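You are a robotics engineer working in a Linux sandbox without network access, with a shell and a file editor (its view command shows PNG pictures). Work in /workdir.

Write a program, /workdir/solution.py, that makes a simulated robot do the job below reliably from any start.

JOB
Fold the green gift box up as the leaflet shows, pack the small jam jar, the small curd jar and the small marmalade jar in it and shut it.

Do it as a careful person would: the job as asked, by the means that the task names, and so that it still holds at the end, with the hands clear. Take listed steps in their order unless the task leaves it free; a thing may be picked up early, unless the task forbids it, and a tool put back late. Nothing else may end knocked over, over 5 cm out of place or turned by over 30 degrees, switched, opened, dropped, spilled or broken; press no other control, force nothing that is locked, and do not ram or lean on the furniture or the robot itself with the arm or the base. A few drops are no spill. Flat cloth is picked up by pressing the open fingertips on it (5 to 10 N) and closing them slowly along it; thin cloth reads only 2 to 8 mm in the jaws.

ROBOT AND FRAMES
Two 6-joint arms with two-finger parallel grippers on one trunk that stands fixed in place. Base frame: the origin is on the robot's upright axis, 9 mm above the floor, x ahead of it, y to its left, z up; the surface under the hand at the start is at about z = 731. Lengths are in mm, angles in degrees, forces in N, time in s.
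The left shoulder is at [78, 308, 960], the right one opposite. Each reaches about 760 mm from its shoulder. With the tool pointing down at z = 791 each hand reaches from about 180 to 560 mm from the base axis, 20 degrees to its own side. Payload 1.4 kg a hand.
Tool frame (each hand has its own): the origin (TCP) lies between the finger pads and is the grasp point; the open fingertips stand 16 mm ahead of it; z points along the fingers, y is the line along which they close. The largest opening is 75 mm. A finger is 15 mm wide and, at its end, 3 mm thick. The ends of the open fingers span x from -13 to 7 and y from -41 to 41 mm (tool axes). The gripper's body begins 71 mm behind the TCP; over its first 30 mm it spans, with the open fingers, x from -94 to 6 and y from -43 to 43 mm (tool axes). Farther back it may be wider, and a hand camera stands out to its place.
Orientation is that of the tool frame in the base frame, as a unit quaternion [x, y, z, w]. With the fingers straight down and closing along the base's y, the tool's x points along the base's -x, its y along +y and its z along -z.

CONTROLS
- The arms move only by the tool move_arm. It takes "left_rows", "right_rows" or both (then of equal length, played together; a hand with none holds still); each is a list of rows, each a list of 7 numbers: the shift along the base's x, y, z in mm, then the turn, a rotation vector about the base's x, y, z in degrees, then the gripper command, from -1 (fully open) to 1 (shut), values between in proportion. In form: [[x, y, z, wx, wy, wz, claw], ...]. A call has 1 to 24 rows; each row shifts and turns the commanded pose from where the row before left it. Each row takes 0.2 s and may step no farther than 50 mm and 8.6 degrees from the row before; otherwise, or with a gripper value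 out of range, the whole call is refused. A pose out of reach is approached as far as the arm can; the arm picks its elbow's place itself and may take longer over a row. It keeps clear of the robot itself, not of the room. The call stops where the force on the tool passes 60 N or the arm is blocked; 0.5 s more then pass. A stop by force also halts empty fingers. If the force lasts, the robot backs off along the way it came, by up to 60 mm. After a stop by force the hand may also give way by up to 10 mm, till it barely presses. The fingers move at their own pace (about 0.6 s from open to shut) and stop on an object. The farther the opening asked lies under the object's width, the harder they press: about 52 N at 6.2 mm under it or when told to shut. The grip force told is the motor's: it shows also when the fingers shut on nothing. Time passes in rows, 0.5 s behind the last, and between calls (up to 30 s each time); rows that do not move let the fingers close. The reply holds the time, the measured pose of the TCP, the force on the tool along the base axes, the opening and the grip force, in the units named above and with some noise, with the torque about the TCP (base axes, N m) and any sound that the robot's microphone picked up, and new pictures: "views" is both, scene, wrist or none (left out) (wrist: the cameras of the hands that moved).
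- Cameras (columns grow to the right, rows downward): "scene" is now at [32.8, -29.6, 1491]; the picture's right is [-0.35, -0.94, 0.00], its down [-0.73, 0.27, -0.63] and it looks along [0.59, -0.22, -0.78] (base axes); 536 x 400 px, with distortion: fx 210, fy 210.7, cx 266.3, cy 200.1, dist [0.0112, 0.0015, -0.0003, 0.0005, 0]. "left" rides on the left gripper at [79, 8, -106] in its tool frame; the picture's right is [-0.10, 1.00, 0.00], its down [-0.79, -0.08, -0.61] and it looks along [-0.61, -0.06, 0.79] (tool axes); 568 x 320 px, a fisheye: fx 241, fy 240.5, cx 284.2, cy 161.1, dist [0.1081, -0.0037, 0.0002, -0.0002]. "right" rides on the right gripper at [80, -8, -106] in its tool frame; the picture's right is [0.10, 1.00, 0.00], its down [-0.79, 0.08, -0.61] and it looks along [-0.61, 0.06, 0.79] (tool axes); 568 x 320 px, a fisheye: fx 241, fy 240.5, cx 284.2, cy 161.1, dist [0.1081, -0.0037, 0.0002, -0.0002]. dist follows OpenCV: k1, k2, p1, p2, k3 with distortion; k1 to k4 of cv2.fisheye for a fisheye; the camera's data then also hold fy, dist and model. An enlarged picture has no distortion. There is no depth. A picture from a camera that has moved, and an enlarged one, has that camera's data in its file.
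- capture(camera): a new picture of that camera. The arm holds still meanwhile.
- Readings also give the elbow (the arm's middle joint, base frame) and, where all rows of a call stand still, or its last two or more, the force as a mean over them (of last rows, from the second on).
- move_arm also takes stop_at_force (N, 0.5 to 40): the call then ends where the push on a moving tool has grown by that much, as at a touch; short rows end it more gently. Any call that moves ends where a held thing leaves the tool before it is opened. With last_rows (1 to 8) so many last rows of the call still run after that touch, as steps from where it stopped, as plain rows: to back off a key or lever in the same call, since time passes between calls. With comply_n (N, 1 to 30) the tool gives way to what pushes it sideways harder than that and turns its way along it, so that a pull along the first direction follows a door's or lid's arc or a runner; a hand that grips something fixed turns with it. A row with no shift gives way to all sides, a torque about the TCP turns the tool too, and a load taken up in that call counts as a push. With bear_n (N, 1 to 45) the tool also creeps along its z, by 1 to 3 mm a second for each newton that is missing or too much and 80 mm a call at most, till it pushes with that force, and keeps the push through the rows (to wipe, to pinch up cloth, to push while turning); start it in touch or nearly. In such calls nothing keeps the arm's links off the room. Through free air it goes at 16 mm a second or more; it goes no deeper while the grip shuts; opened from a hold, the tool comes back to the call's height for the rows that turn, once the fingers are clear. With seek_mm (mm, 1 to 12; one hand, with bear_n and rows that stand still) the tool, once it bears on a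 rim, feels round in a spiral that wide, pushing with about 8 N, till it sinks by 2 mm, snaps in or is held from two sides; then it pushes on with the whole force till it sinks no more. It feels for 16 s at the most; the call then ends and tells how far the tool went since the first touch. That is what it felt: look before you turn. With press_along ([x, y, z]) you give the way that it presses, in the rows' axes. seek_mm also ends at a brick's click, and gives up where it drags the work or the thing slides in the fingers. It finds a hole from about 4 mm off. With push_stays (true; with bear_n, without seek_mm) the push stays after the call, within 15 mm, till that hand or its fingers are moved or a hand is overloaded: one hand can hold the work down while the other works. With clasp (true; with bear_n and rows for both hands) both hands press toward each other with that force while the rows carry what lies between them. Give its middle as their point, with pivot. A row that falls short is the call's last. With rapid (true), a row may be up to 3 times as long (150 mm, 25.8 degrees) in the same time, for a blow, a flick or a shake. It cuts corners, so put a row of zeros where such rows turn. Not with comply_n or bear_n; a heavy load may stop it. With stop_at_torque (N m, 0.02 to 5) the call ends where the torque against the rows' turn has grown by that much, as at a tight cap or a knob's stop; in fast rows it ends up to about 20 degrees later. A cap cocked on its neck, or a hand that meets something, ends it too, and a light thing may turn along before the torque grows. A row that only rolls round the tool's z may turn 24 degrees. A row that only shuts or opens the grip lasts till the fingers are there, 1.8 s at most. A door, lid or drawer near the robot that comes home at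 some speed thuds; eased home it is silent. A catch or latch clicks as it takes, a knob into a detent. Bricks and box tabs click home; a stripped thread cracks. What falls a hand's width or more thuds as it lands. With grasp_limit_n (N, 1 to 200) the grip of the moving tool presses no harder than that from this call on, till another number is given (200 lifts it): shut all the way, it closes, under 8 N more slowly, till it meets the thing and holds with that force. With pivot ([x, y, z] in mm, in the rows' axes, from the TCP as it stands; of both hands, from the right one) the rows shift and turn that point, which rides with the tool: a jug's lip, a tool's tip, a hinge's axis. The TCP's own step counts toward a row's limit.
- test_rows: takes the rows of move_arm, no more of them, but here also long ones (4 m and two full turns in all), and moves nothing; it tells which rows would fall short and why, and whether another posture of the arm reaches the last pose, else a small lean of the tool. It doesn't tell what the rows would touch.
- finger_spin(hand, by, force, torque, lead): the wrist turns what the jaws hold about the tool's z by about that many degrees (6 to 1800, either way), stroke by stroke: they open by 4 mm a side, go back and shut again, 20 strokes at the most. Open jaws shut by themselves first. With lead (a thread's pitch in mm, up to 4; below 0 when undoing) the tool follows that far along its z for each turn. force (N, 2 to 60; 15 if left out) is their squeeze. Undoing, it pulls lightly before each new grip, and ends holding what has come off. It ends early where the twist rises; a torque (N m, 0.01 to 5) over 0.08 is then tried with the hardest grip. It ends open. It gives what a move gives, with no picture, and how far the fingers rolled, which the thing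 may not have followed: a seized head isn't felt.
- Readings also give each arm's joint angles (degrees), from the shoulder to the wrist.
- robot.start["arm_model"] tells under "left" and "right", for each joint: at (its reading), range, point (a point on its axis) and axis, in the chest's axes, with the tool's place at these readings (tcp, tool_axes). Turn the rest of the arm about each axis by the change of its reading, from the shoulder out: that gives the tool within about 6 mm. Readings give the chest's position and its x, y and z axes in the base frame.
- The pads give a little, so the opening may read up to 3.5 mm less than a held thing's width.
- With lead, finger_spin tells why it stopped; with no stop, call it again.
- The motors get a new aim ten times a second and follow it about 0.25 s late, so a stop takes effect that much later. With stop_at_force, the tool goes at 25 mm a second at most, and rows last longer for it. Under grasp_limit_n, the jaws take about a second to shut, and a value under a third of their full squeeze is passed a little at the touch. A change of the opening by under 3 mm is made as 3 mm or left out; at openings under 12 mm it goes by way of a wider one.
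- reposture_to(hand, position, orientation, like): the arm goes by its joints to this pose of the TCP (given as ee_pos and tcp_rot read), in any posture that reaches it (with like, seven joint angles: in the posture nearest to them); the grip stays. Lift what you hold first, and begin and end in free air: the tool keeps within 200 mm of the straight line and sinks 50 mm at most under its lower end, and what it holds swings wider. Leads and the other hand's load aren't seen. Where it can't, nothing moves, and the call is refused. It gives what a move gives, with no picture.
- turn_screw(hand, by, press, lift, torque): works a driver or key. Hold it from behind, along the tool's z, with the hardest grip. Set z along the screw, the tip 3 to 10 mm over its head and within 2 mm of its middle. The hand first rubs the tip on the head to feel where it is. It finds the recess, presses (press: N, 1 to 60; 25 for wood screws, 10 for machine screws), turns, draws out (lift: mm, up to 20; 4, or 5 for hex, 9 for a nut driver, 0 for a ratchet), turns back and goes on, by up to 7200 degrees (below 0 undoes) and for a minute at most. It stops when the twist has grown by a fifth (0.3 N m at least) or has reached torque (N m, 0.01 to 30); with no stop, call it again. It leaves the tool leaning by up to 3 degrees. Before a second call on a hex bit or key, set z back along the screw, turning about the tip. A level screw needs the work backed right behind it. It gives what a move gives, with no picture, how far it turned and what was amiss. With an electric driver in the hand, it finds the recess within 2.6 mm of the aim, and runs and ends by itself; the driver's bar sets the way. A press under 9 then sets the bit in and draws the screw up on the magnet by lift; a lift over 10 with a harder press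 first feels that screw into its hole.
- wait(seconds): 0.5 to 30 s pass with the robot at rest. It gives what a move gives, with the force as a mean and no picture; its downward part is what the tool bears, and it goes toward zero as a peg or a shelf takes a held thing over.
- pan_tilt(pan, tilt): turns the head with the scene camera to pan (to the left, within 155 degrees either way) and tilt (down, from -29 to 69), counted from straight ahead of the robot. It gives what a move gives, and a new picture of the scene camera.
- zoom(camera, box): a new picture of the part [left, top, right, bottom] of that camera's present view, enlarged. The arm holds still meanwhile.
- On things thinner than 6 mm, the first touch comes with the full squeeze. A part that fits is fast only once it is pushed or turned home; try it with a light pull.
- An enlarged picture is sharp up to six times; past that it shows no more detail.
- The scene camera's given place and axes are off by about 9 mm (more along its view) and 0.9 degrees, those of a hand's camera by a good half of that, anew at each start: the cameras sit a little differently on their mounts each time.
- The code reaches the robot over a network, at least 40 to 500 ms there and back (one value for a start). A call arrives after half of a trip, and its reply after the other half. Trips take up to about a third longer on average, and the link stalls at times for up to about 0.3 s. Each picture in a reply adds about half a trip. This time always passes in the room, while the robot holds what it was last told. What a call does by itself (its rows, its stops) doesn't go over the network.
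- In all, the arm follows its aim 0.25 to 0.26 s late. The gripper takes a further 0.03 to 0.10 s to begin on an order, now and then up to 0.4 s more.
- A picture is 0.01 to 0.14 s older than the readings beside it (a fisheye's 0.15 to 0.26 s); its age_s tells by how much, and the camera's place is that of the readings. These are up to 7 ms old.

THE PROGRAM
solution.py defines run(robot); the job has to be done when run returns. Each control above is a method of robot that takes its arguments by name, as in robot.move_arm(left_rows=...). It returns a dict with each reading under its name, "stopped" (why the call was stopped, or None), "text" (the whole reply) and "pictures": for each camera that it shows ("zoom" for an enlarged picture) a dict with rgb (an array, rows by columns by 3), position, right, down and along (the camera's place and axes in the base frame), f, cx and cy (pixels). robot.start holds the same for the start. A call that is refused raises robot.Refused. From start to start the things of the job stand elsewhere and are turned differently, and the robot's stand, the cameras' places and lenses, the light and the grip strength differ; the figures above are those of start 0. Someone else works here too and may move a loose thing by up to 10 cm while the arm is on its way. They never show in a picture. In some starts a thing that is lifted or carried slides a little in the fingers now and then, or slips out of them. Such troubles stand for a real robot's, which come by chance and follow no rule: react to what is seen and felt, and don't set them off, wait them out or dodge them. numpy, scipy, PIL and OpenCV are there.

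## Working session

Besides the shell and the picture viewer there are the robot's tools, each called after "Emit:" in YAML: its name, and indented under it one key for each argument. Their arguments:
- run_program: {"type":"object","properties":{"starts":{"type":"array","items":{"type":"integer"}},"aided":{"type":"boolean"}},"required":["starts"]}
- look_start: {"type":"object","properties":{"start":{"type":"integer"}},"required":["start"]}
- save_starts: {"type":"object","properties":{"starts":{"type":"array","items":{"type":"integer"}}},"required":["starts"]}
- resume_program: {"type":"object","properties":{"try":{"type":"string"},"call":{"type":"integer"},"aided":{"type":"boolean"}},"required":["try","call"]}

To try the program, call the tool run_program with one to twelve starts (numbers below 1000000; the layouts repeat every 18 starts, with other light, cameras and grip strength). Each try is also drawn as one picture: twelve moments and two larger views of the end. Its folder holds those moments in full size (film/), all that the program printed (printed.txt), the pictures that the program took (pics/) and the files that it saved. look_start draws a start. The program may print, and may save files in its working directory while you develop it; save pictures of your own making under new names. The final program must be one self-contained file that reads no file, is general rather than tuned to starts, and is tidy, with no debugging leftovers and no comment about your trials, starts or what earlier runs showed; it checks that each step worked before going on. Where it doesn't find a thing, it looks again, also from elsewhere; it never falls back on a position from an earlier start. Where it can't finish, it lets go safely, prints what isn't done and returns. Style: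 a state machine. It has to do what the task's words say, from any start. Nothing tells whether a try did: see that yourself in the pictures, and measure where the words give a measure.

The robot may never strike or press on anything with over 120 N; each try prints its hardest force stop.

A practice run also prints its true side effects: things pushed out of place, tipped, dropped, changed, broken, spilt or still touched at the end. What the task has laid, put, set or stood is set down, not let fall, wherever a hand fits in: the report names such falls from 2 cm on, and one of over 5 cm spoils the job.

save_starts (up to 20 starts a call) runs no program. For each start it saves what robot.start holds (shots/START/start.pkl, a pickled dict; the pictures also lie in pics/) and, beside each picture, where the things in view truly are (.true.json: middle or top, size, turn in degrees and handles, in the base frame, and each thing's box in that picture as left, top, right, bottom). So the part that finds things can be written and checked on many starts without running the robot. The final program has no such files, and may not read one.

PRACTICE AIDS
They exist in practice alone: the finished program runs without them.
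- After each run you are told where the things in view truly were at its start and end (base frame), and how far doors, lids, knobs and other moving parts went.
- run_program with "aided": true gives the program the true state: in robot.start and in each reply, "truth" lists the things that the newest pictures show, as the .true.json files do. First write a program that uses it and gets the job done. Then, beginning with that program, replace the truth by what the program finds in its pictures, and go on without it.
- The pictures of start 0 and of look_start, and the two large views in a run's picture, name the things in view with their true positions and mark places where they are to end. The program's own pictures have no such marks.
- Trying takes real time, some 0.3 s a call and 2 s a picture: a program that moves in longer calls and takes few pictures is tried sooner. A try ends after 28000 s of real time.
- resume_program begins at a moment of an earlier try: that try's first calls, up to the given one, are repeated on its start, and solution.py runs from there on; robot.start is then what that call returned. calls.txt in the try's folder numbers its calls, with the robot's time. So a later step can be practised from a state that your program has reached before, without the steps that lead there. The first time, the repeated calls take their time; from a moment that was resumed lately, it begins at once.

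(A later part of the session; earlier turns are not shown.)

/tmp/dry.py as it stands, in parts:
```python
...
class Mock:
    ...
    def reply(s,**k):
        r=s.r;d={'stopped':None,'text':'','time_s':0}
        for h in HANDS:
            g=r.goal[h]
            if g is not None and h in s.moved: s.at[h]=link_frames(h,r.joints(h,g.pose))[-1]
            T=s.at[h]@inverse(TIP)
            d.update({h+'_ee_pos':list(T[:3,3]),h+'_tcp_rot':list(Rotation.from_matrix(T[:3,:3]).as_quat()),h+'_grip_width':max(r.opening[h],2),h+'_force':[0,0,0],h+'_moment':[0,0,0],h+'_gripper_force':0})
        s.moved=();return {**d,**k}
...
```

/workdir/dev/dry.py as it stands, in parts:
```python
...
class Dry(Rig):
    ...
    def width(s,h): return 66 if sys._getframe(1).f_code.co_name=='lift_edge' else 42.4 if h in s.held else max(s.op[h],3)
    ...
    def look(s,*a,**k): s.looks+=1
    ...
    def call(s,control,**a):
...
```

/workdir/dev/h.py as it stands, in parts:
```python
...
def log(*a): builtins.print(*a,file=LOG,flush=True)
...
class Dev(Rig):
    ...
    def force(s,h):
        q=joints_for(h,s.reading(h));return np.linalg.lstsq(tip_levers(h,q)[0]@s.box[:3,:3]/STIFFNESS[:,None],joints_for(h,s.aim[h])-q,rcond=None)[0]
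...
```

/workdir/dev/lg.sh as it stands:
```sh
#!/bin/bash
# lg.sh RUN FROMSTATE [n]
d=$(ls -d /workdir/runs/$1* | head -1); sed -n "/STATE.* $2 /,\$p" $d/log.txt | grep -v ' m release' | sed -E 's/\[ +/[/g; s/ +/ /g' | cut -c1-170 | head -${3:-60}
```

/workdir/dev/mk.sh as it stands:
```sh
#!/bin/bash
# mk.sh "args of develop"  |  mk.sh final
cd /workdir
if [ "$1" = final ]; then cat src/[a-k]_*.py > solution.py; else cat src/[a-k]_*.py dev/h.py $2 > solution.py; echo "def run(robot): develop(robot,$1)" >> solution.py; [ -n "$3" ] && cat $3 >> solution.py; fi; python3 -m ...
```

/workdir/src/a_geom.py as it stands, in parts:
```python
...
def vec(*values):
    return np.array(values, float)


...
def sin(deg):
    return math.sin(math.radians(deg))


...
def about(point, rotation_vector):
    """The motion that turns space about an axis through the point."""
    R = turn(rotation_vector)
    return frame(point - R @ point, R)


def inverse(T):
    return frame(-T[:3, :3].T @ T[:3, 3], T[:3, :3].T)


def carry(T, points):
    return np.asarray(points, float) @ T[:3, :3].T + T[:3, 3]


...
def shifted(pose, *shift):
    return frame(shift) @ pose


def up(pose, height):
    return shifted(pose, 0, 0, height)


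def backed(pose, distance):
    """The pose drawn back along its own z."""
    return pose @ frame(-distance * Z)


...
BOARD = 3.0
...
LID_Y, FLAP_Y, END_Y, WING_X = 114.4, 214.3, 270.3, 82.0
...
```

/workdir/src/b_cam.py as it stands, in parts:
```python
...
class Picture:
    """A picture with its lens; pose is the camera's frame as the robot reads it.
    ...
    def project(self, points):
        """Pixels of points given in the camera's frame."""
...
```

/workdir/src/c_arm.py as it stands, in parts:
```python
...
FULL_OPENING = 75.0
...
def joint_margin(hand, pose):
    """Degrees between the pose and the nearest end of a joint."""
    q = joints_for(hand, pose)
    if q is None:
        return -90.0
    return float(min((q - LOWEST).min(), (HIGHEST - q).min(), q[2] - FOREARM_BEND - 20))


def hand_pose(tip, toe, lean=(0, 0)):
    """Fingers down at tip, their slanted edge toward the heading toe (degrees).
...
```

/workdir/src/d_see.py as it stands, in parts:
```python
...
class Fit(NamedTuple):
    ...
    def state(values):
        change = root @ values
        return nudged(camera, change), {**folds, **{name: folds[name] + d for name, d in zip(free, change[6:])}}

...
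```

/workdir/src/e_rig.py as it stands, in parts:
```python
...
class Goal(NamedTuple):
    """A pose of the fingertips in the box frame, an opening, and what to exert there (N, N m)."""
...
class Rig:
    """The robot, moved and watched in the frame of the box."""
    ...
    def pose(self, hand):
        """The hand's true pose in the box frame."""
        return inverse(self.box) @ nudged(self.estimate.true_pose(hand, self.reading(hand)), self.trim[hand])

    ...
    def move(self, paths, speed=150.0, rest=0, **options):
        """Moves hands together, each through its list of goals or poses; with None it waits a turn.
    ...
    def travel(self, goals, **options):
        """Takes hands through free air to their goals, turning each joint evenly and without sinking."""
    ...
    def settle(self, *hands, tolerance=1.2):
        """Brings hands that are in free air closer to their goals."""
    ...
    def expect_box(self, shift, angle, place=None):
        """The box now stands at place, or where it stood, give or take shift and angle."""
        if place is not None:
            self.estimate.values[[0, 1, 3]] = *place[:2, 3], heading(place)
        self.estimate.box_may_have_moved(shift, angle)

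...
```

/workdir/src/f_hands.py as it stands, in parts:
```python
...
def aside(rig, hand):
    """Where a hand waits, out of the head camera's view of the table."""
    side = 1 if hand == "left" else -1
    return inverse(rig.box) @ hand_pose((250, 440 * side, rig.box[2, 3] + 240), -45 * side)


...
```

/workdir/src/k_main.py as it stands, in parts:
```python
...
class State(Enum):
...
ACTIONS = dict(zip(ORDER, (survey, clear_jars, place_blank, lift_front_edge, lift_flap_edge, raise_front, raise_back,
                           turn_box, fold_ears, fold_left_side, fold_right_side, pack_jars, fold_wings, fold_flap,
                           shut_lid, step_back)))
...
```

Emit:
run_program:
  starts: [4,8]
  aided: true

```text
start 4: the program ran to its end; ended at 504 s after 295 calls; force stops 0; side effects: none; picture: runs/096_start4/film.png
truly, at the start (base frame, mm): green gift box middle [460.0, -85.0, 741.0], turned -88.0 degrees; small jam jar middle [441.0, 240.0, 760.0], turned -112.0 degrees; green gift box inside top [464.0, -85.0, 743.0], turned -88.0 degrees; small curd jar middle [686.0, 21.0, 760.0], turned 138.0 degrees; small marmalade jar middle [667.0, -355.0, 760.0], turned 85.0 degrees; green gift box left front ear middle [376.0, 25.0, 741.0], turned to -0.0 degrees (shut 90.0, open 0.0); green gift box left inner wall middle [455.0, 109.0, 741.0], turned to -0.0 degrees (shut 90.0, open 0.0); green gift box left wall top middle [456.0, 75.0, 741.0], turned to -0.0 degrees (shut 90.0, open 0.0); green gift box left outer wall middle [457.0, 40.0, 741.0], turned to 0.0 degrees (shut 90.0, open 0.0); green gift box right front ear middle [382.0, -200.0, 741.0], turned to -0.0 degrees (shut 90.0, open 0.0); green gift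 box front wall middle [378.0, -87.0, 741.0], turned to 0.0 degrees (shut 90.0, open 0.0); green gift box right outer wall middle [464.0, -210.0, 741.0], turned to 0.0 degrees (shut 90.0, open 0.0); green gift box right wall top middle [465.0, -245.0, 741.0], turned to -0.0 degrees (shut 90.0, open 0.0); green gift box left back ear middle [539.0, 30.0, 741.0], turned to 0.0 degrees (shut 90.0, open 0.0); green gift box right inner wall middle [466.0, -279.0, 741.0], turned to -0.0 degrees (shut 90.0, open 0.0); green gift box right back ear middle [545.0, -195.0, 741.0], turned to 0.0 degrees (shut 90.0, open 0.0)
truly, at the end (base frame, mm): green gift box middle [407.0, 2.0, 741.0], turned -93.0 degrees; small jam jar middle [447.0, 401.0, 760.0], turned -88.0 degrees; green gift box inside top [411.0, 2.0, 743.0], turned -93.0 degrees; small curd jar middle [642.0, 284.0, 760.0], turned 161.0 degrees; small marmalade jar middle [667.0, -355.0, 760.0], turned 85.0 degrees; green gift box left wall top middle [412.0, 92.0, 804.0], turned to 93.2 degrees (shut 90.0, open 0.0); green gift box left front ear middle [383.0, 94.0, 771.0], turned to 89.5 degrees (shut 90.0, open 0.0); green gift box left inner wall middle [412.0, 88.0, 773.0], turned to 86.1 degrees (shut 90.0, open 0.0); green gift box left outer wall middle [412.0, 95.0, 773.0], turned to 89.6 degrees (shut 90.0, open 0.0); green gift box left lid wing middle [493.0, 102.0, 846.0], turned to 0.1 degrees (shut 90.0, open 0.0); green gift box front wall middle [356.0, 5.0, 773.0], turned to 90.2 degrees (shut 90.0, open 0.0); green gift box left back ear middle [442.0, 90.0, 772.0], turned to 89.4 degrees (shut 90.0, open 0.0); green gift box right inner wall middle [396.0, -188.0, 759.0], turned to -1.2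 degrees (shut 90.0, open 0.0); green gift box lid middle [487.0, -2.0, 846.0], turned to -31.6 degrees (shut 90.0, open 0.0); green gift box right wall top middle [398.0, -157.0, 746.0], turned to 21.5 degrees (shut 90.0, open 0.0); green gift box back wall middle [459.0, -1.0, 773.0], turned to 88.5 degrees (shut 90.0, open 0.0)
truly, parts that move: green gift box left front ear turns from 90 (shut) to 0 (open) degrees: -0 at the start, -69.7 to 171.9 on the way, 89.5 at the end; green gift box left inner wall turns from 90 (shut) to 0 (open) degrees: -0 at the start, -0 to 110.2 on the way, 86.1 at the end; green gift box left wall top turns from 90 (shut) to 0 (open) degrees: -0 at the start, -0 to 93.3 on the way, 93.2 at the end; green gift box left outer wall turns from 90 (shut) to 0 (open) degrees: 0 at the start, -0.1 to 90.3 on the way, 89.6 at the end; green gift box right front ear turns from 90 (shut) to 0 (open) degrees: -0 at the start, -69.7 to 172 on the way, 78.6 at the end; green gift box front wall turns from 90 (shut) to 0 (open) degrees: 0 at the start, 0 to 159.7 on the way, 90.2 at the end; green gift box right outer wall turns from 90 (shut) to 0 (open) degrees: 0 at the start, 0 to 6.8 on the way, 2.6 at the end; green gift box right wall top turns from 90 (shut) to 0 (open) degrees: -0 at the start, -0 to 21.5 on the way, 21.5 at the end
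Trying to lift the front wall's edge: the front panel stands at 6 degrees.
Trying to roll the right side wall in: the right outer panel stands at 4 degrees.

start 8: the program ran to its end; ended at 180 s after 104 calls; force stops 0; side effects: none; picture: runs/096_start8/film.png
truly, at the start (base frame, mm): green gift box middle [406.0, -49.0, 736.0], turned -120.0 degrees; small jam jar middle [627.0, 232.0, 754.0], turned -98.0 degrees; green gift box inside top [409.0, -51.0, 737.0], turned -120.0 degrees; small curd jar middle [550.0, 155.0, 754.0], turned 148.0 degrees; small marmalade jar middle [455.0, -306.0, 754.0], turned -94.0 degrees; green gift box right wall top middle [327.0, -187.0, 736.0], turned to -0.0 degrees (shut 90.0, open 0.0); green gift box right inner wall middle [310.0, -217.0, 736.0], turned to -0.0 degrees (shut 90.0, open 0.0); green gift box right outer wall middle [344.0, -157.0, 736.0], turned to -0.0 degrees (shut 90.0, open 0.0); green gift box right back ear middle [421.0, -187.0, 736.0], turned to 0.0 degrees (shut 90.0, open 0.0); green gift box right front ear middle [279.0, -106.0, 736.0], turned to -0.0 degrees (shut 90.0, open 0.0); green gift box right lid wing middle [497.0, -221.0, 736.0], turned to 0.0 degrees (shut 90.0, open 0.0); green gift box back wall middle [478.0, -90.0, 736.0], turned to -0.0 degrees (shut 90.0, open 0.0); green gift box front wall middle [334.0, -8.0, 736.0], turned to 0.0 degrees (shut 90.0, open 0.0); green gift box lid middle [549.0, -130.0, 736.0], turned to -0.0 degrees (shut 90.0, open 0.0); green gift box tuck flap middle [616.0, -169.0, 736.0], turned to -0.0 degrees (shut 90.0, open 0.0); green gift box left back ear middle [533.0, 9.0, 736.0], turned to 0.0 degrees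 (shut 90.0, open 0.0)
truly, at the end (base frame, mm): green gift box middle [403.0, -23.0, 736.0], turned -175.0 degrees; small jam jar middle [627.0, 232.0, 754.0], turned -98.0 degrees; green gift box inside top [403.0, -27.0, 737.0], turned -175.0 degrees; small curd jar middle [591.0, 347.0, 754.0], turned 171.0 degrees; small marmalade jar middle [590.0, -345.0, 754.0], turned -99.0 degrees; green gift box front wall middle [395.0, 60.0, 739.0], turned to 5.6 degrees (shut 90.0, open 0.0); green gift box right front ear middle [283.0, 48.0, 739.0], turned to 0.0 degrees (shut 90.0, open 0.0); green gift box right outer wall middle [279.0, -35.0, 736.0], turned to 0.1 degrees (shut 90.0, open 0.0); green gift box left front ear middle [507.0, 69.0, 739.0], turned to 0.0 degrees (shut 90.0, open 0.0); green gift box right wall top middle [244.0, -38.0, 736.0], turned to -0.0 degrees (shut 90.0, open 0.0); green gift box right inner wall middle [210.0, -41.0, 736.0], turned to -0.0 degrees (shut 90.0, open 0.0); green gift box back wall middle [411.0, -105.0, 736.0], turned to 0.0 degrees (shut 90.0, open 0.0); green gift box left outer wall middle [527.0, -11.0, 736.0], turned to 0.3 degrees (shut 90.0, open 0.0); green gift box right back ear middle [299.0, -115.0, 736.0], turned to 0.0 degrees (shut 90.0, open 0.0); green gift box left wall top middle [562.0, -8.0, 736.0], turned to 0.1 degrees (shut 90.0, open 0.0); green gift box left back ear middle [523.0, -93.0, 736.0], turned to 0.1 degrees (shut 90.0, open 0.0)
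truly, parts that move: green gift box right wall top turns from 90 (shut) to 0 (open) degrees: -0 at the start, -0 to -0 on the way, -0 at the end; green gift box right inner wall turns from 90 (shut) to 0 (open) degrees: -0 at the start, -0 to -0 on the way, -0 at the end; green gift box right outer wall turns from 90 (shut) to 0 (open) degrees: -0 at the start, -0 to 0.1 on the way, 0.1 at the end; green gift box right back ear turns from 90 (shut) to 0 (open) degrees: 0 at the start, 0 to 0.1 on the way, 0 at the end; green gift box right front ear turns from 90 (shut) to 0 (open) degrees: -0 at the start, -0 to -0 on the way, 0 at the end; green gift box right lid wing turns from 90 (shut) to 0 (open) degrees: 0 at the start, 0 to 0 on the way, 0 at the end; green gift box back wall turns from 90 (shut) to 0 (open) degrees: -0 at the start, -0 to -0 on the way, 0 at the end; green gift box front wall turns from 90 (shut) to 0 (open) degrees: 0 at the start, 0 to 14 on the way, 5.6 at the end
Trying to lift the front wall's edge: the front panel stands at -1 degrees.
Trying to lift the front wall's edge: the front panel stands at 7 degrees.
```

```bash
cd /workdir; for d in runs/096*; do echo $d; grep -E '^(STATE|!!|END|  !)|LOST' $d/log.txt | cut -c1-200; done
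```

```text
runs/096_start4
STATE 0 SURVEY box 460 -85 -88 
STATE 7 CLEAR box 460 -85 -88  jam[441, 240, 760] cur[686, 21, 760] mar[667, -355, 760]
STATE 37 PLACE box 460 -85 -88  jam[447, 401, 760] cur[642, 284, 760] mar[667, -355, 760]
STATE 83 FRONT_EDGE box 393 -2 -174 
!! Trying to lift the front wall's edge: the front panel stands at 6 degrees.
STATE 103 FRONT_EDGE box 393 -2 -174 front=6
STATE 122 FLAP_EDGE box 393 -2 -174 front=19
STATE 136 FRONT box 393 -2 -174 flap=15
STATE 153 BACK box 393 -2 -174 front=83 lfe=-36 rfe=-36
  ! 171 the left forearm leant on something, up to 8 N
  ! 172 the left forearm leant on something, up to 8 N
  ! 173 the left forearm leant on something, up to 8 N
STATE 175 TURN box 391 2 -171 front=74 back=84 lid=-31 flap=16 rfe=-36 lfe=-22 rbe=-34 lbe=-34
STATE 185 EARS box 404 6 -91 rfe=-36 front=83 lid=-32 back=79 rbe=-26 flap=16 lfe=-27
STATE 233 LEFT_SIDE box 404 6 -91 lbe=82 rfe=78 lfe=89 rbe=87 front=65 back=62
  ! 272 heard: click
STATE 274 RIGHT_SIDE box 404 -3 -95 lt=93 li=86 lo=90 lfe=89 lbe=89 lid=-32 front=88 back=88
!! Trying to roll the right side wall in: the right outer panel stands at 4 degrees.
END 295 State.RIGHT_SIDE box 407 2 -93 lt=93 lfe=90 li=86 lo=90 front=90 lbe=89 lid=-32 rt=22 back=88 cpu 64
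runs/096_start8
STATE 0 SURVEY box 406 -49 -120 
STATE 7 CLEAR box 406 -49 -120  jam[627, 232, 754] cur[550, 155, 754] mar[455, -306, 754]
STATE 39 PLACE box 406 -49 -120  jam[627, 232, 754] cur[591, 347, 754] mar[590, -345, 754]
STATE 61 FRONT_EDGE box 401 -1 -174 
!! Trying to lift the front wall's edge: the front panel stands at -1 degrees.
STATE 80 FRONT_EDGE box 402 -14 -174 
!! Trying to lift the front wall's edge: the front panel stands at 7 degrees.
END 104 State.FRONT_EDGE box 403 -23 -175 front=6 cpu 12
```

```bash
cd /workdir && ls -l --time-style=full-iso runs/096_start4 runs/096_start8 | cut -c30-; sed -i 's|ls -d /workdir/runs/$1\*|ls -d /workdir/runs/$1*|' dev/lg.sh; dev/lg.sh 096_start8 FRONT_EDGE 45; dev/lg.sh 096_start4 FRONT_EDGE 50
```

```text
5906 1970-01-01 00:00:00.000000000 +0000 calls.txt
4096 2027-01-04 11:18:14.706904265 +0000 film
0049 1970-01-01 00:00:00.000000000 +0000 film.png
1958 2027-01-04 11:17:54.510903413 +0000 log.txt
0982 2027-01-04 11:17:54.510903413 +0000 looks.pkl
4096 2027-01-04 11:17:29.808707588 +0000 pics
 157 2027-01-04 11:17:34.350902563 +0000 printed.txt
5518 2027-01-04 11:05:16.124894457 +0000 solution.py
3404 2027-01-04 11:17:54.497016747 +0000 states.pkl



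947 1970-01-01 00:00:00.000000000 +0000 calls.txt
096 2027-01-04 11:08:57.462880762 +0000 film
906 1970-01-01 00:00:00.000000000 +0000 film.png
250 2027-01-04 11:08:42.953106822 +0000 log.txt
573 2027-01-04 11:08:42.953106822 +0000 looks.pkl
096 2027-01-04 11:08:36.855928391 +0000 pics
151 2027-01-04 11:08:37.570879923 +0000 printed.txt
518 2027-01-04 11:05:13.045988725 +0000 solution.py
287 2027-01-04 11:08:42.952499901 +0000 states.pkl
STATE 61 FRONT_EDGE box 401 -1 -174 
 62 m lift_edge R[36 -87 62] lag[0 1 0] F[0 0 0] w74.0 L[104 -452 241] lag[-2 -1 -1] F[0 0 -1] w0.0
 63 m lift_edge R[31 -84 14] lag[-1 1 0] F[0 0 -1] w74.0
 64 look lift_edge r #11 166/191 err[-4.4 0.9] -0.4
 65 m lift_edge R[29 -79 10] lag[1 -4 4] F[0 0 0] w74.0
 66 m lift_edge R[29 -83 14] lag[1 -1 1] F[0 0 0] w74.0
 67 m lift_edge R[28 -81 0] lag[2 -2 2] F[0 0 -2] w74.0
 68 m lift_edge R[30 -81 -6] lag[0 -3 8] F[0 -1 -26] w74.0
 69 m lift_edge R[31 -75 -8] lag[-1 -6 10] F[1 2 -28] w69.1
 70 m lift_edge R[33 -65 1] lag[-3 -15 9] F[1 0 -19] w66.3
 71 m lift_edge R[35 -51 4] lag[-5 -27 14] F[2 -1 -19] w43.9
 72 m lift_edge R[32 -68 16] lag[-2 -9 2] F[0 -3 -9] w74.8
 73 m lift_edge R[39 -87 81] lag[-1 0 1] F[0 0 0] w75.0
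 74 look lift_edge r #12 297/305 err[-4.5 1.9] -0.3 front=-1/0
!! Trying to lift the front wall's edge: the front panel stands at -1 degrees.
STATE 80 FRONT_EDGE box 402 -14 -174 
 81 m find_box_again L[104 -466 240] lag[-1 1 0] F[0 0 0] w13.9 R[189 410 240] lag[0 1 0] F[0 0 0] w75.0
 83 look find_box_again s #14 553/586 err[-3.5 0.3] -0.1
 84 m lift_edge R[33 -89 59] lag[1 3 2] F[0 0 0] w75.0 L[103 -468 240] lag[-2 1 0] F[0 0 0] w13.9
 85 m lift_edge R[33 -85 12] lag[-3 2 2] F[0 0 0] w75.0
 86 look lift_edge r #15 160/181 err[-3.8 0.3] -0.2
 87 m lift_edge R[30 -82 13] lag[0 -2 1] F[0 0 0] w75.0
 88 m lift_edge R[28 -84 15] lag[2 1 -1] F[0 0 0] w75.0
 89 m lift_edge R[31 -83 11] lag[-1 0 3] F[0 0 0] w75.0
 90 m lift_edge R[31 -82 10] lag[-1 -2 4] F[0 0 2] w75.0
 91 m lift_edge R[32 -80 0] lag[-2 -3 2] F[0 0 -2] w75.0
 92 m lift_edge R[33 -79 -6] lag[-3 -4 7] F[0 -2 -27] w75.0
 93 m lift_edge R[35 -74 -12] lag[-5 -6 14] F[1 2 -30] w71.2
 94 m lift_edge R[36 -71 1] lag[-6 -9 9] F[1 0 -22] w69.0
 95 m lift_edge R[36 -55 4] lag[-6 -22 13] F[1 -1 -22] w47.9
 96 m lift_edge R[33 -71 15] lag[-3 -6 2] F[0 -2 -9] w74.2
 97 m lift_edge R[34 -87 81] lag[0 0 1] F[0 0 0] w74.5
 98 look lift_edge r #16 294/304 err[-5.5 2.7] 0.6 front=7/6
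!! Trying to lift the front wall's edge: the front panel stands at 7 degrees.
END 104 State.FRONT_EDGE box 403 -23 -175 front=6 cpu 12
STATE 83 FRONT_EDGE box 393 -2 -174 
 84 m lift_edge R[37 -86 66] lag[-1 0 -4] F[0 0 -1] w74.0 L[91 -455 240] lag[2 -1 0] F[0 0 0] w0.0
 85 m lift_edge R[32 -81 14] lag[-2 -2 0] F[0 0 -1] w74.0
 86 look lift_edge r #19 195/224 err[-5.2 -2.6] -0.3
 87 m lift_edge R[31 -82 10] lag[-1 -1 4] F[0 0 -1] w74.0
 88 m lift_edge R[30 -86 14] lag[0 2 0] F[0 0 -1] w74.0
 89 m lift_edge R[32 -81 10] lag[-2 -2 5] F[0 0 1] w74.0
 90 m lift_edge R[31 -82 12] lag[-1 -2 2] F[0 0 1] w74.0
 91 m lift_edge R[32 -80 1] lag[-2 -3 1] F[0 0 -2] w74.0
 92 m lift_edge R[35 -80 -6] lag[-5 -3 8] F[0 -1 -26] w73.6
 93 m lift_edge R[36 -75 -7] lag[-6 -6 10] F[1 3 -28] w69.6
 94 m lift_edge R[36 -73 2] lag[-6 -6 8] F[1 2 -18] w68.4
 95 m lift_edge R[35 -61 4] lag[-5 -16 13] F[1 2 -17] w43.2
 96 m lift_edge R[32 -77 16] lag[-2 0 2] F[0 0 -8] w74.4
 97 m lift_edge R[38 -86 84] lag[0 -1 -2] F[0 0 -1] w74.8
 98 look lift_edge r #20 293/300 err[-7. -1.8] -0.3 front=6/6
!! Trying to lift the front wall's edge: the front panel stands at 6 degrees.
STATE 103 FRONT_EDGE box 393 -2 -174 front=6
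 104 m find_box_again L[90 -454 238] lag[1 -1 2] F[0 0 1] w14.0 R[182 424 240] lag[-3 -3 0] F[0 0 0] w74.8
 106 look find_box_again s #22 545/554 err[-4.1 -0.6] 0.0
 107 m lift_edge R[37 -87 62] lag[0 1 0] F[0 0 0] w74.8 L[91 -455 238] lag[1 0 2] F[0 0 1] w14.0
 108 m lift_edge R[33 -81 13] lag[-3 -2 1] F[0 0 -1] w74.8
 109 look lift_edge r #23 162/190 err[-4.8 -2.2] -0.2
 110 m lift_edge R[30 -82 11] lag[0 -1 3] F[0 0 0] w74.8
 111 m lift_edge R[31 -81 12] lag[-1 -2 2] F[0 0 1] w74.8
 112 m lift_edge R[29 -84 17] lag[1 0 -2] F[0 0 0] w74.8
 113 m lift_edge R[29 -85 16] lag[1 1 -2] F[0 0 0] w74.8
 114 m lift_edge R[33 -81 1] lag[-3 -3 1] F[0 0 -2] w74.8
 115 m lift_edge R[35 -80 -5] lag[-5 -3 7] F[0 -1 -26] w74.4
 116 m lift_edge R[39 -73 -12] lag[-9 -7 14] F[1 2 -30] w69.6
 117 m lift_edge R[38 -73 2] lag[-8 -7 9] F[1 1 -22] w68.8
 118 m lift_edge R[38 -72 7] lag[-8 -5 11] F[1 3 -20] w63.6
 119 m lift_edge R[37 -70 12] lag[-7 -3 13] F[1 7 -18] w58.4
 120 m lift_edge R[34 -75 23] lag[-4 2 1] F[1 2 -7] w74.4
 121 m lift_edge R[40 -84 84] lag[-1 -2 -2] F[0 0 -1] w75.2
 122 look lift_edge r #24 270/287 err[-6.7 -1.8] -0.1 front=19/19
STATE 122 FLAP_EDGE box 393 -2 -174 front=19
 123 m lift_edge R[1 244 61] lag[-1 -2 1] F[0 0 1] w75.2 L[89 -455 237] lag[1 -1 3] F[0 0 1] w14.0
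 124 m lift_edge R[1 242 14] lag[-1 -3 -1] F[0 0 -2] w75.2
 125 look lift_edge r #26 209/219 err[-6.1 -2.8] -0.1
 126 m lift_edge R[2 240 11] lag[-2 -1 2] F[0 0 -1] w75.2
 127 m lift_edge R[0 240 12] lag[0 0 1] F[0 0 0] w75.2
 128 m lift_edge R[1 240 0] lag[-1 -1 1] F[0 0 -2] w75.2
 129 m lift_edge R[1 241 -4] lag[-1 -2 6] F[0 2 -26] w74.8
 130 m lift_edge R[4 236 -6] lag[-4 0 7] F[0 -1 -28] w67.2
 131 m lift_edge R[1 233 5] lag[-1 3 4] F[0 1 -19] w66.4
 132 m lift_edge R[1 232 12] lag[-1 1 5] F[0 -1 -19] w59.6
 133 m lift_edge R[1 231 16] lag[-1 -1 7] F[0 -3 -18] w52.8
 134 m lift_edge R[1 239 26] lag[-1 -10 -2] F[0 -1 -9] w74.4
 135 m lift_edge R[2 243 80] lag[-2 0 1] F[0 0 1] w74.8
```

```bash
cd /workdir && cat > dev/x2.py <<'EOF'
SNAPS=[]
def snap(rig,hand,out,tag):
    w=rig.width(hand);g=rig.reply[hand+"_gripper_force"];P=rig.pose(hand)[:3,3];F=rig.force(hand)
    pic=Picture(rig.robot.start['pictures'].get(hand) or CAM[0])
    uv=pic.project(carry(inverse(rig.mount[hand]),[(0,-37,0),(0,37,0)]));u,v=uv.mean(0)
    z=rig.call('zoom',camera=hand,box=[int(u-90),int(v-50),int(u+90),int(v+50)])['pictures']['zoom']['rgb']
    log(f'      {tag} {P.round()} F{F.round()} w{w} g{g}',rig.state())
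    z=cv2.resize(np.ascontiguousarray(z[:,:,::-1]),(500,280))[50:200].copy();cv2.putText(z,tag,(3,14),0,.5,(0,0,255),1);SNAPS.append(z)
    n=-(-len(SNAPS)//3)*3;cv2.imwrite('snaps.png',np.vstack([np.hstack((SNAPS+[0*z]*3)[i:i+3]) for i in range(0,n,3)]))
CAM=[]
def lift_edge(rig, name, edge, squeeze,down,push):
    hand, span, gap = "right", 74, 5
    out, edge = np.sign(edge[1]) * Y, vec(*edge, 0)
    axis = np.cross(out, Z)
    def standing(lean):
        level = up(about(edge, lean * Y) @ hand_pose(edge + (gap - span / 2) * out, 180), 6 * sin(lean))
        return about(edge + gap * out, -2.4 * axis) @ level
    def goal(pose, inner, outer, opening):
        arm = pose[:3, 1] * np.sign(pose[:3, 1] @ out) * span / 2000
        return Goal(pose, opening, inner + outer, np.cross(arm, outer - inner))
    def tipped(angle):
        return about(edge - (span - gap) * out + BOARD * Z, angle * axis) @ shifted(landed, *(-gap / 2 * out))
    go=lambda *g,**o:Rig.move(rig,{hand:g},**o)
    landed = max(map(standing, range(0, 31, 3)), key=lambda pose: min(joint_margin(hand, rig.box @ pose), 20))
    holding = -down * Z - push * out
    rig.travel({hand: Goal(backed(landed, 60), span), "left": aside(rig, "left")})
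    go(up(landed, 12))
    if not CAM: CAM.append(rig.call('capture',camera=hand)['pictures'][hand])
    rig.look(hand)
    rig.settle(hand, tolerance=3)
    go(goal(landed, -Z, -Z, span), speed=30)
    go(goal(landed, -20 * Z, -8 * Z, span), speed=100)
    go(goal(tipped(0), holding, -5 * Z, 0), grasp_limit_n=squeeze, rest=2);snap(rig,hand,out,f'S{squeeze}')
    for angle in (4,9,14,19,24,30):
        go(goal(tipped(angle), holding, 4 * Z*min(1,angle/10), 0), speed=60);snap(rig,hand,out,f't{angle}')
        if rig.width(hand) < 50:
            break
    go(goal(tipped(angle), -10 * Z, 0 * Z, FULL_OPENING), rest=1)
    go(tipped(angle), backed(tipped(angle), 25), backed(landed, 80), grasp_limit_n=200)
    rig.folds[name] = 20
    rig.expect_box(6, 2)
    rig.look(hand, name, otherwise=[{name: 1}])
def lift_front_edge(job):
    lift_edge(job.rig, "front", (30, -LID_Y), 8,28,2)
    lift_edge(job.rig, "flap", (0, END_Y), 16,28,2)
    lift_edge(job.rig, "front", (30, -LID_Y), 16,28,2)
ACTIONS[State.FRONT_EDGE]=lift_front_edge
EOF
dev/mk.sh "resume=('096_start8',61),most=1,until='FLAP_EDGE'" dev/x2.py
```

```text
(no output)
```

Emit:
resume_program:
  try: "096_start8"
  call: 61
  aided: true

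```text
start 8: the program ran to its end; ended at 195 s after 69 calls; force stops 0; side effects: none; picture: runs/097_start8/film.png
truly, at the start (base frame, mm): green gift box middle [406.0, -49.0, 736.0], turned -120.0 degrees; small jam jar middle [627.0, 232.0, 754.0], turned -98.0 degrees; green gift box inside top [409.0, -51.0, 737.0], turned -120.0 degrees; small curd jar middle [550.0, 155.0, 754.0], turned 148.0 degrees; small marmalade jar middle [455.0, -306.0, 754.0], turned -94.0 degrees; green gift box right wall top middle [327.0, -187.0, 736.0], turned to -0.0 degrees (shut 90.0, open 0.0); green gift box right inner wall middle [310.0, -217.0, 736.0], turned to -0.0 degrees (shut 90.0, open 0.0); green gift box right outer wall middle [344.0, -157.0, 736.0], turned to -0.0 degrees (shut 90.0, open 0.0); green gift box right back ear middle [421.0, -187.0, 736.0], turned to 0.0 degrees (shut 90.0, open 0.0); green gift box right front ear middle [279.0, -106.0, 736.0], turned to -0.0 degrees (shut 90.0, open 0.0); green gift box right lid wing middle [497.0, -221.0, 736.0], turned to 0.0 degrees (shut 90.0, open 0.0); green gift box back wall middle [478.0, -90.0, 736.0], turned to -0.0 degrees (shut 90.0, open 0.0); green gift box front wall middle [334.0, -8.0, 736.0], turned to 0.0 degrees (shut 90.0, open 0.0); green gift box lid middle [549.0, -130.0, 736.0], turned to -0.0 degrees (shut 90.0, open 0.0); green gift box tuck flap middle [616.0, -169.0, 736.0], turned to -0.0 degrees (shut 90.0, open 0.0); green gift box left back ear middle [533.0, 9.0, 736.0], turned to 0.0 degrees (shut 90.0, open 0.0)
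truly, at the end (base frame, mm): green gift box middle [403.0, -9.0, 736.0], turned -174.0 degrees; small jam jar middle [627.0, 232.0, 754.0], turned -98.0 degrees; green gift box inside top [404.0, -13.0, 737.0], turned -174.0 degrees; small curd jar middle [591.0, 347.0, 754.0], turned 171.0 degrees; small marmalade jar middle [590.0, -345.0, 754.0], turned -99.0 degrees; green gift box front wall middle [395.0, 72.0, 745.0], turned to 17.7 degrees (shut 90.0, open 0.0); green gift box right front ear middle [283.0, 60.0, 745.0], turned to 0.0 degrees (shut 90.0, open 0.0); green gift box right outer wall middle [279.0, -21.0, 736.0], turned to 0.2 degrees (shut 90.0, open 0.0); green gift box left front ear middle [507.0, 83.0, 745.0], turned to 0.0 degrees (shut 90.0, open 0.0); green gift box right wall top middle [244.0, -25.0, 736.0], turned to -0.1 degrees (shut 90.0, open 0.0); green gift box right inner wall middle [210.0, -28.0, 736.0], turned to -0.0 degrees (shut 90.0, open 0.0); green gift box back wall middle [412.0, -91.0, 736.0], turned to -0.0 degrees (shut 90.0, open 0.0); green gift box right back ear middle [300.0, -101.0, 736.0], turned to 0.0 degrees (shut 90.0, open 0.0); green gift box left outer wall middle [528.0, 4.0, 736.0], turned to 0.2 degrees (shut 90.0, open 0.0); green gift box left wall top middle [562.0, 8.0, 736.0], turned to -0.0 degrees (shut 90.0, open 0.0); green gift box left back ear middle [524.0, -78.0, 736.0], turned to 0.0 degrees (shut 90.0, open 0.0)
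truly, parts that move: green gift box right wall top turns from 90 (shut) to 0 (open) degrees: -0 at the start, -0.1 to -0 on the way, -0.1 at the end; green gift box right inner wall turns from 90 (shut) to 0 (open) degrees: -0 at the start, -0 to -0 on the way, -0 at the end; green gift box right outer wall turns from 90 (shut) to 0 (open) degrees: -0 at the start, -0 to 0.2 on the way, 0.2 at the end; green gift box right back ear turns from 90 (shut) to 0 (open) degrees: 0 at the start, 0 to 0.1 on the way, 0 at the end; green gift box right front ear turns from 90 (shut) to 0 (open) degrees: -0 at the start, -0 to -0 on the way, 0 at the end; green gift box right lid wing turns from 90 (shut) to 0 (open) degrees: 0 at the start, 0 to 0.1 on the way, 0.1 at the end; green gift box back wall turns from 90 (shut) to 0 (open) degrees: -0 at the start, -0 to -0 on the way, -0 at the end; green gift box front wall turns from 90 (shut) to 0 (open) degrees: 0 at the start, 0 to 40.4 on the way, 17.7 at the end
```

```bash
cd /workdir && dev/lg.sh 097 FRONT_EDGE 70 | grep -v ' m lift'
```

```text
STATE 61 FRONT_EDGE box 401 -1 -174 
 65 look lift_edge r #0 167/190 err[-4.4 0.8] -0.4
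 S8 [31. -76. -9.] F[1. -1. -30.] w72.1 g7.8 box 401 0 -174 
 t4 [30. -77. -3.] F[1. -2. -23.] w72.1 g7.1 box 401 0 -174 front=4
 t9 [31. -76. -1.] F[1. -2. -20.] w71.8 g6.2 box 401 0 -174 front=10
 t14 [31. -75. 3.] F[1. -2. -20.] w70.0 g14.2 box 401 0 -174 front=15
 t19 [32. -75. 5.] F[1. -1. -19.] w65.8 g7.4 box 401 -1 -174 front=20
 t24 [33. -73. 7.] F[1. -1. -19.] w65.5 g5.4 box 401 -1 -174 front=25
 t30 [34. -71. 10.] F[1. 0. -18.] w61.9 g5.1 box 401 -3 -174 front=30
 86 look lift_edge r #1 289/303 err[-5.2 1.8] -0.2 front=10/11
 89 look lift_edge r #3 218/244 err[-5. 1.2] -0.1
 S16 [6. 239. -5.] F[1. 2. -31.] w68.0 g16.0 box 402 -6 -174 
 t4 [4. 239. -0.] F[0. 3. -25.] w67.6 g14.9 box 402 -6 -174 flap=5
 t9 [3. 238. 3.] F[0. 3. -22.] w67.5 g13.3 box 402 -6 -174 flap=11
 t14 [3. 237. 6.] F[0. 3. -22.] w67.0 g10.6 box 402 -6 -174 flap=17
 t19 [3. 236. 9.] F[0. 3. -21.] w66.0 g12.8 box 402 -6 -174 flap=23
 t24 [3. 234. 12.] F[-0. 3. -21.] w65.4 g8.9 box 402 -6 -174 flap=29
 t30 [3. 234. 14.] F[-0. 2. -20.] w58.0 g5.8 box 402 -2 -174 flap=12
 108 look lift_edge r #4 247/254 err[-3.8 0.4] -0.4 flap=13/12
 111 look lift_edge r #6 192/214 err[-3.6 0.4] -0.4
 S16 [35. -75. -9.] F[1. -1. -30.] w71.2 g17.6 box 402 0 -174 front=11
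 t4 [35. -76. -4.] F[1. -2. -23.] w71.0 g15.2 box 402 0 -174 front=15
 t9 [35. -75. -0.] F[1. -2. -21.] w70.6 g12.6 box 402 0 -174 front=21
 t14 [35. -74. 3.] F[1. -2. -20.] w70.0 g10.0 box 402 0 -174 front=27
 t19 [36. -72. 5.] F[1. -2. -20.] w69.0 g11.5 box 402 0 -174 front=32
 t24 [37. -71. 8.] F[1. -1. -19.] w67.3 g10.5 box 402 0 -174 front=38
 t30 [38. -70. 9.] F[1. -0. -18.] w59.1 g13.9 box 403 -6 -174 front=40
 130 look lift_edge r #7 266/276 err[-5. 2.6] -0.1 front=18/18
STATE 130 FLAP_EDGE box 403 -9 -174 front=18
END 130 State.FLAP_EDGE box 403 -9 -174 front=18 cpu 4
```

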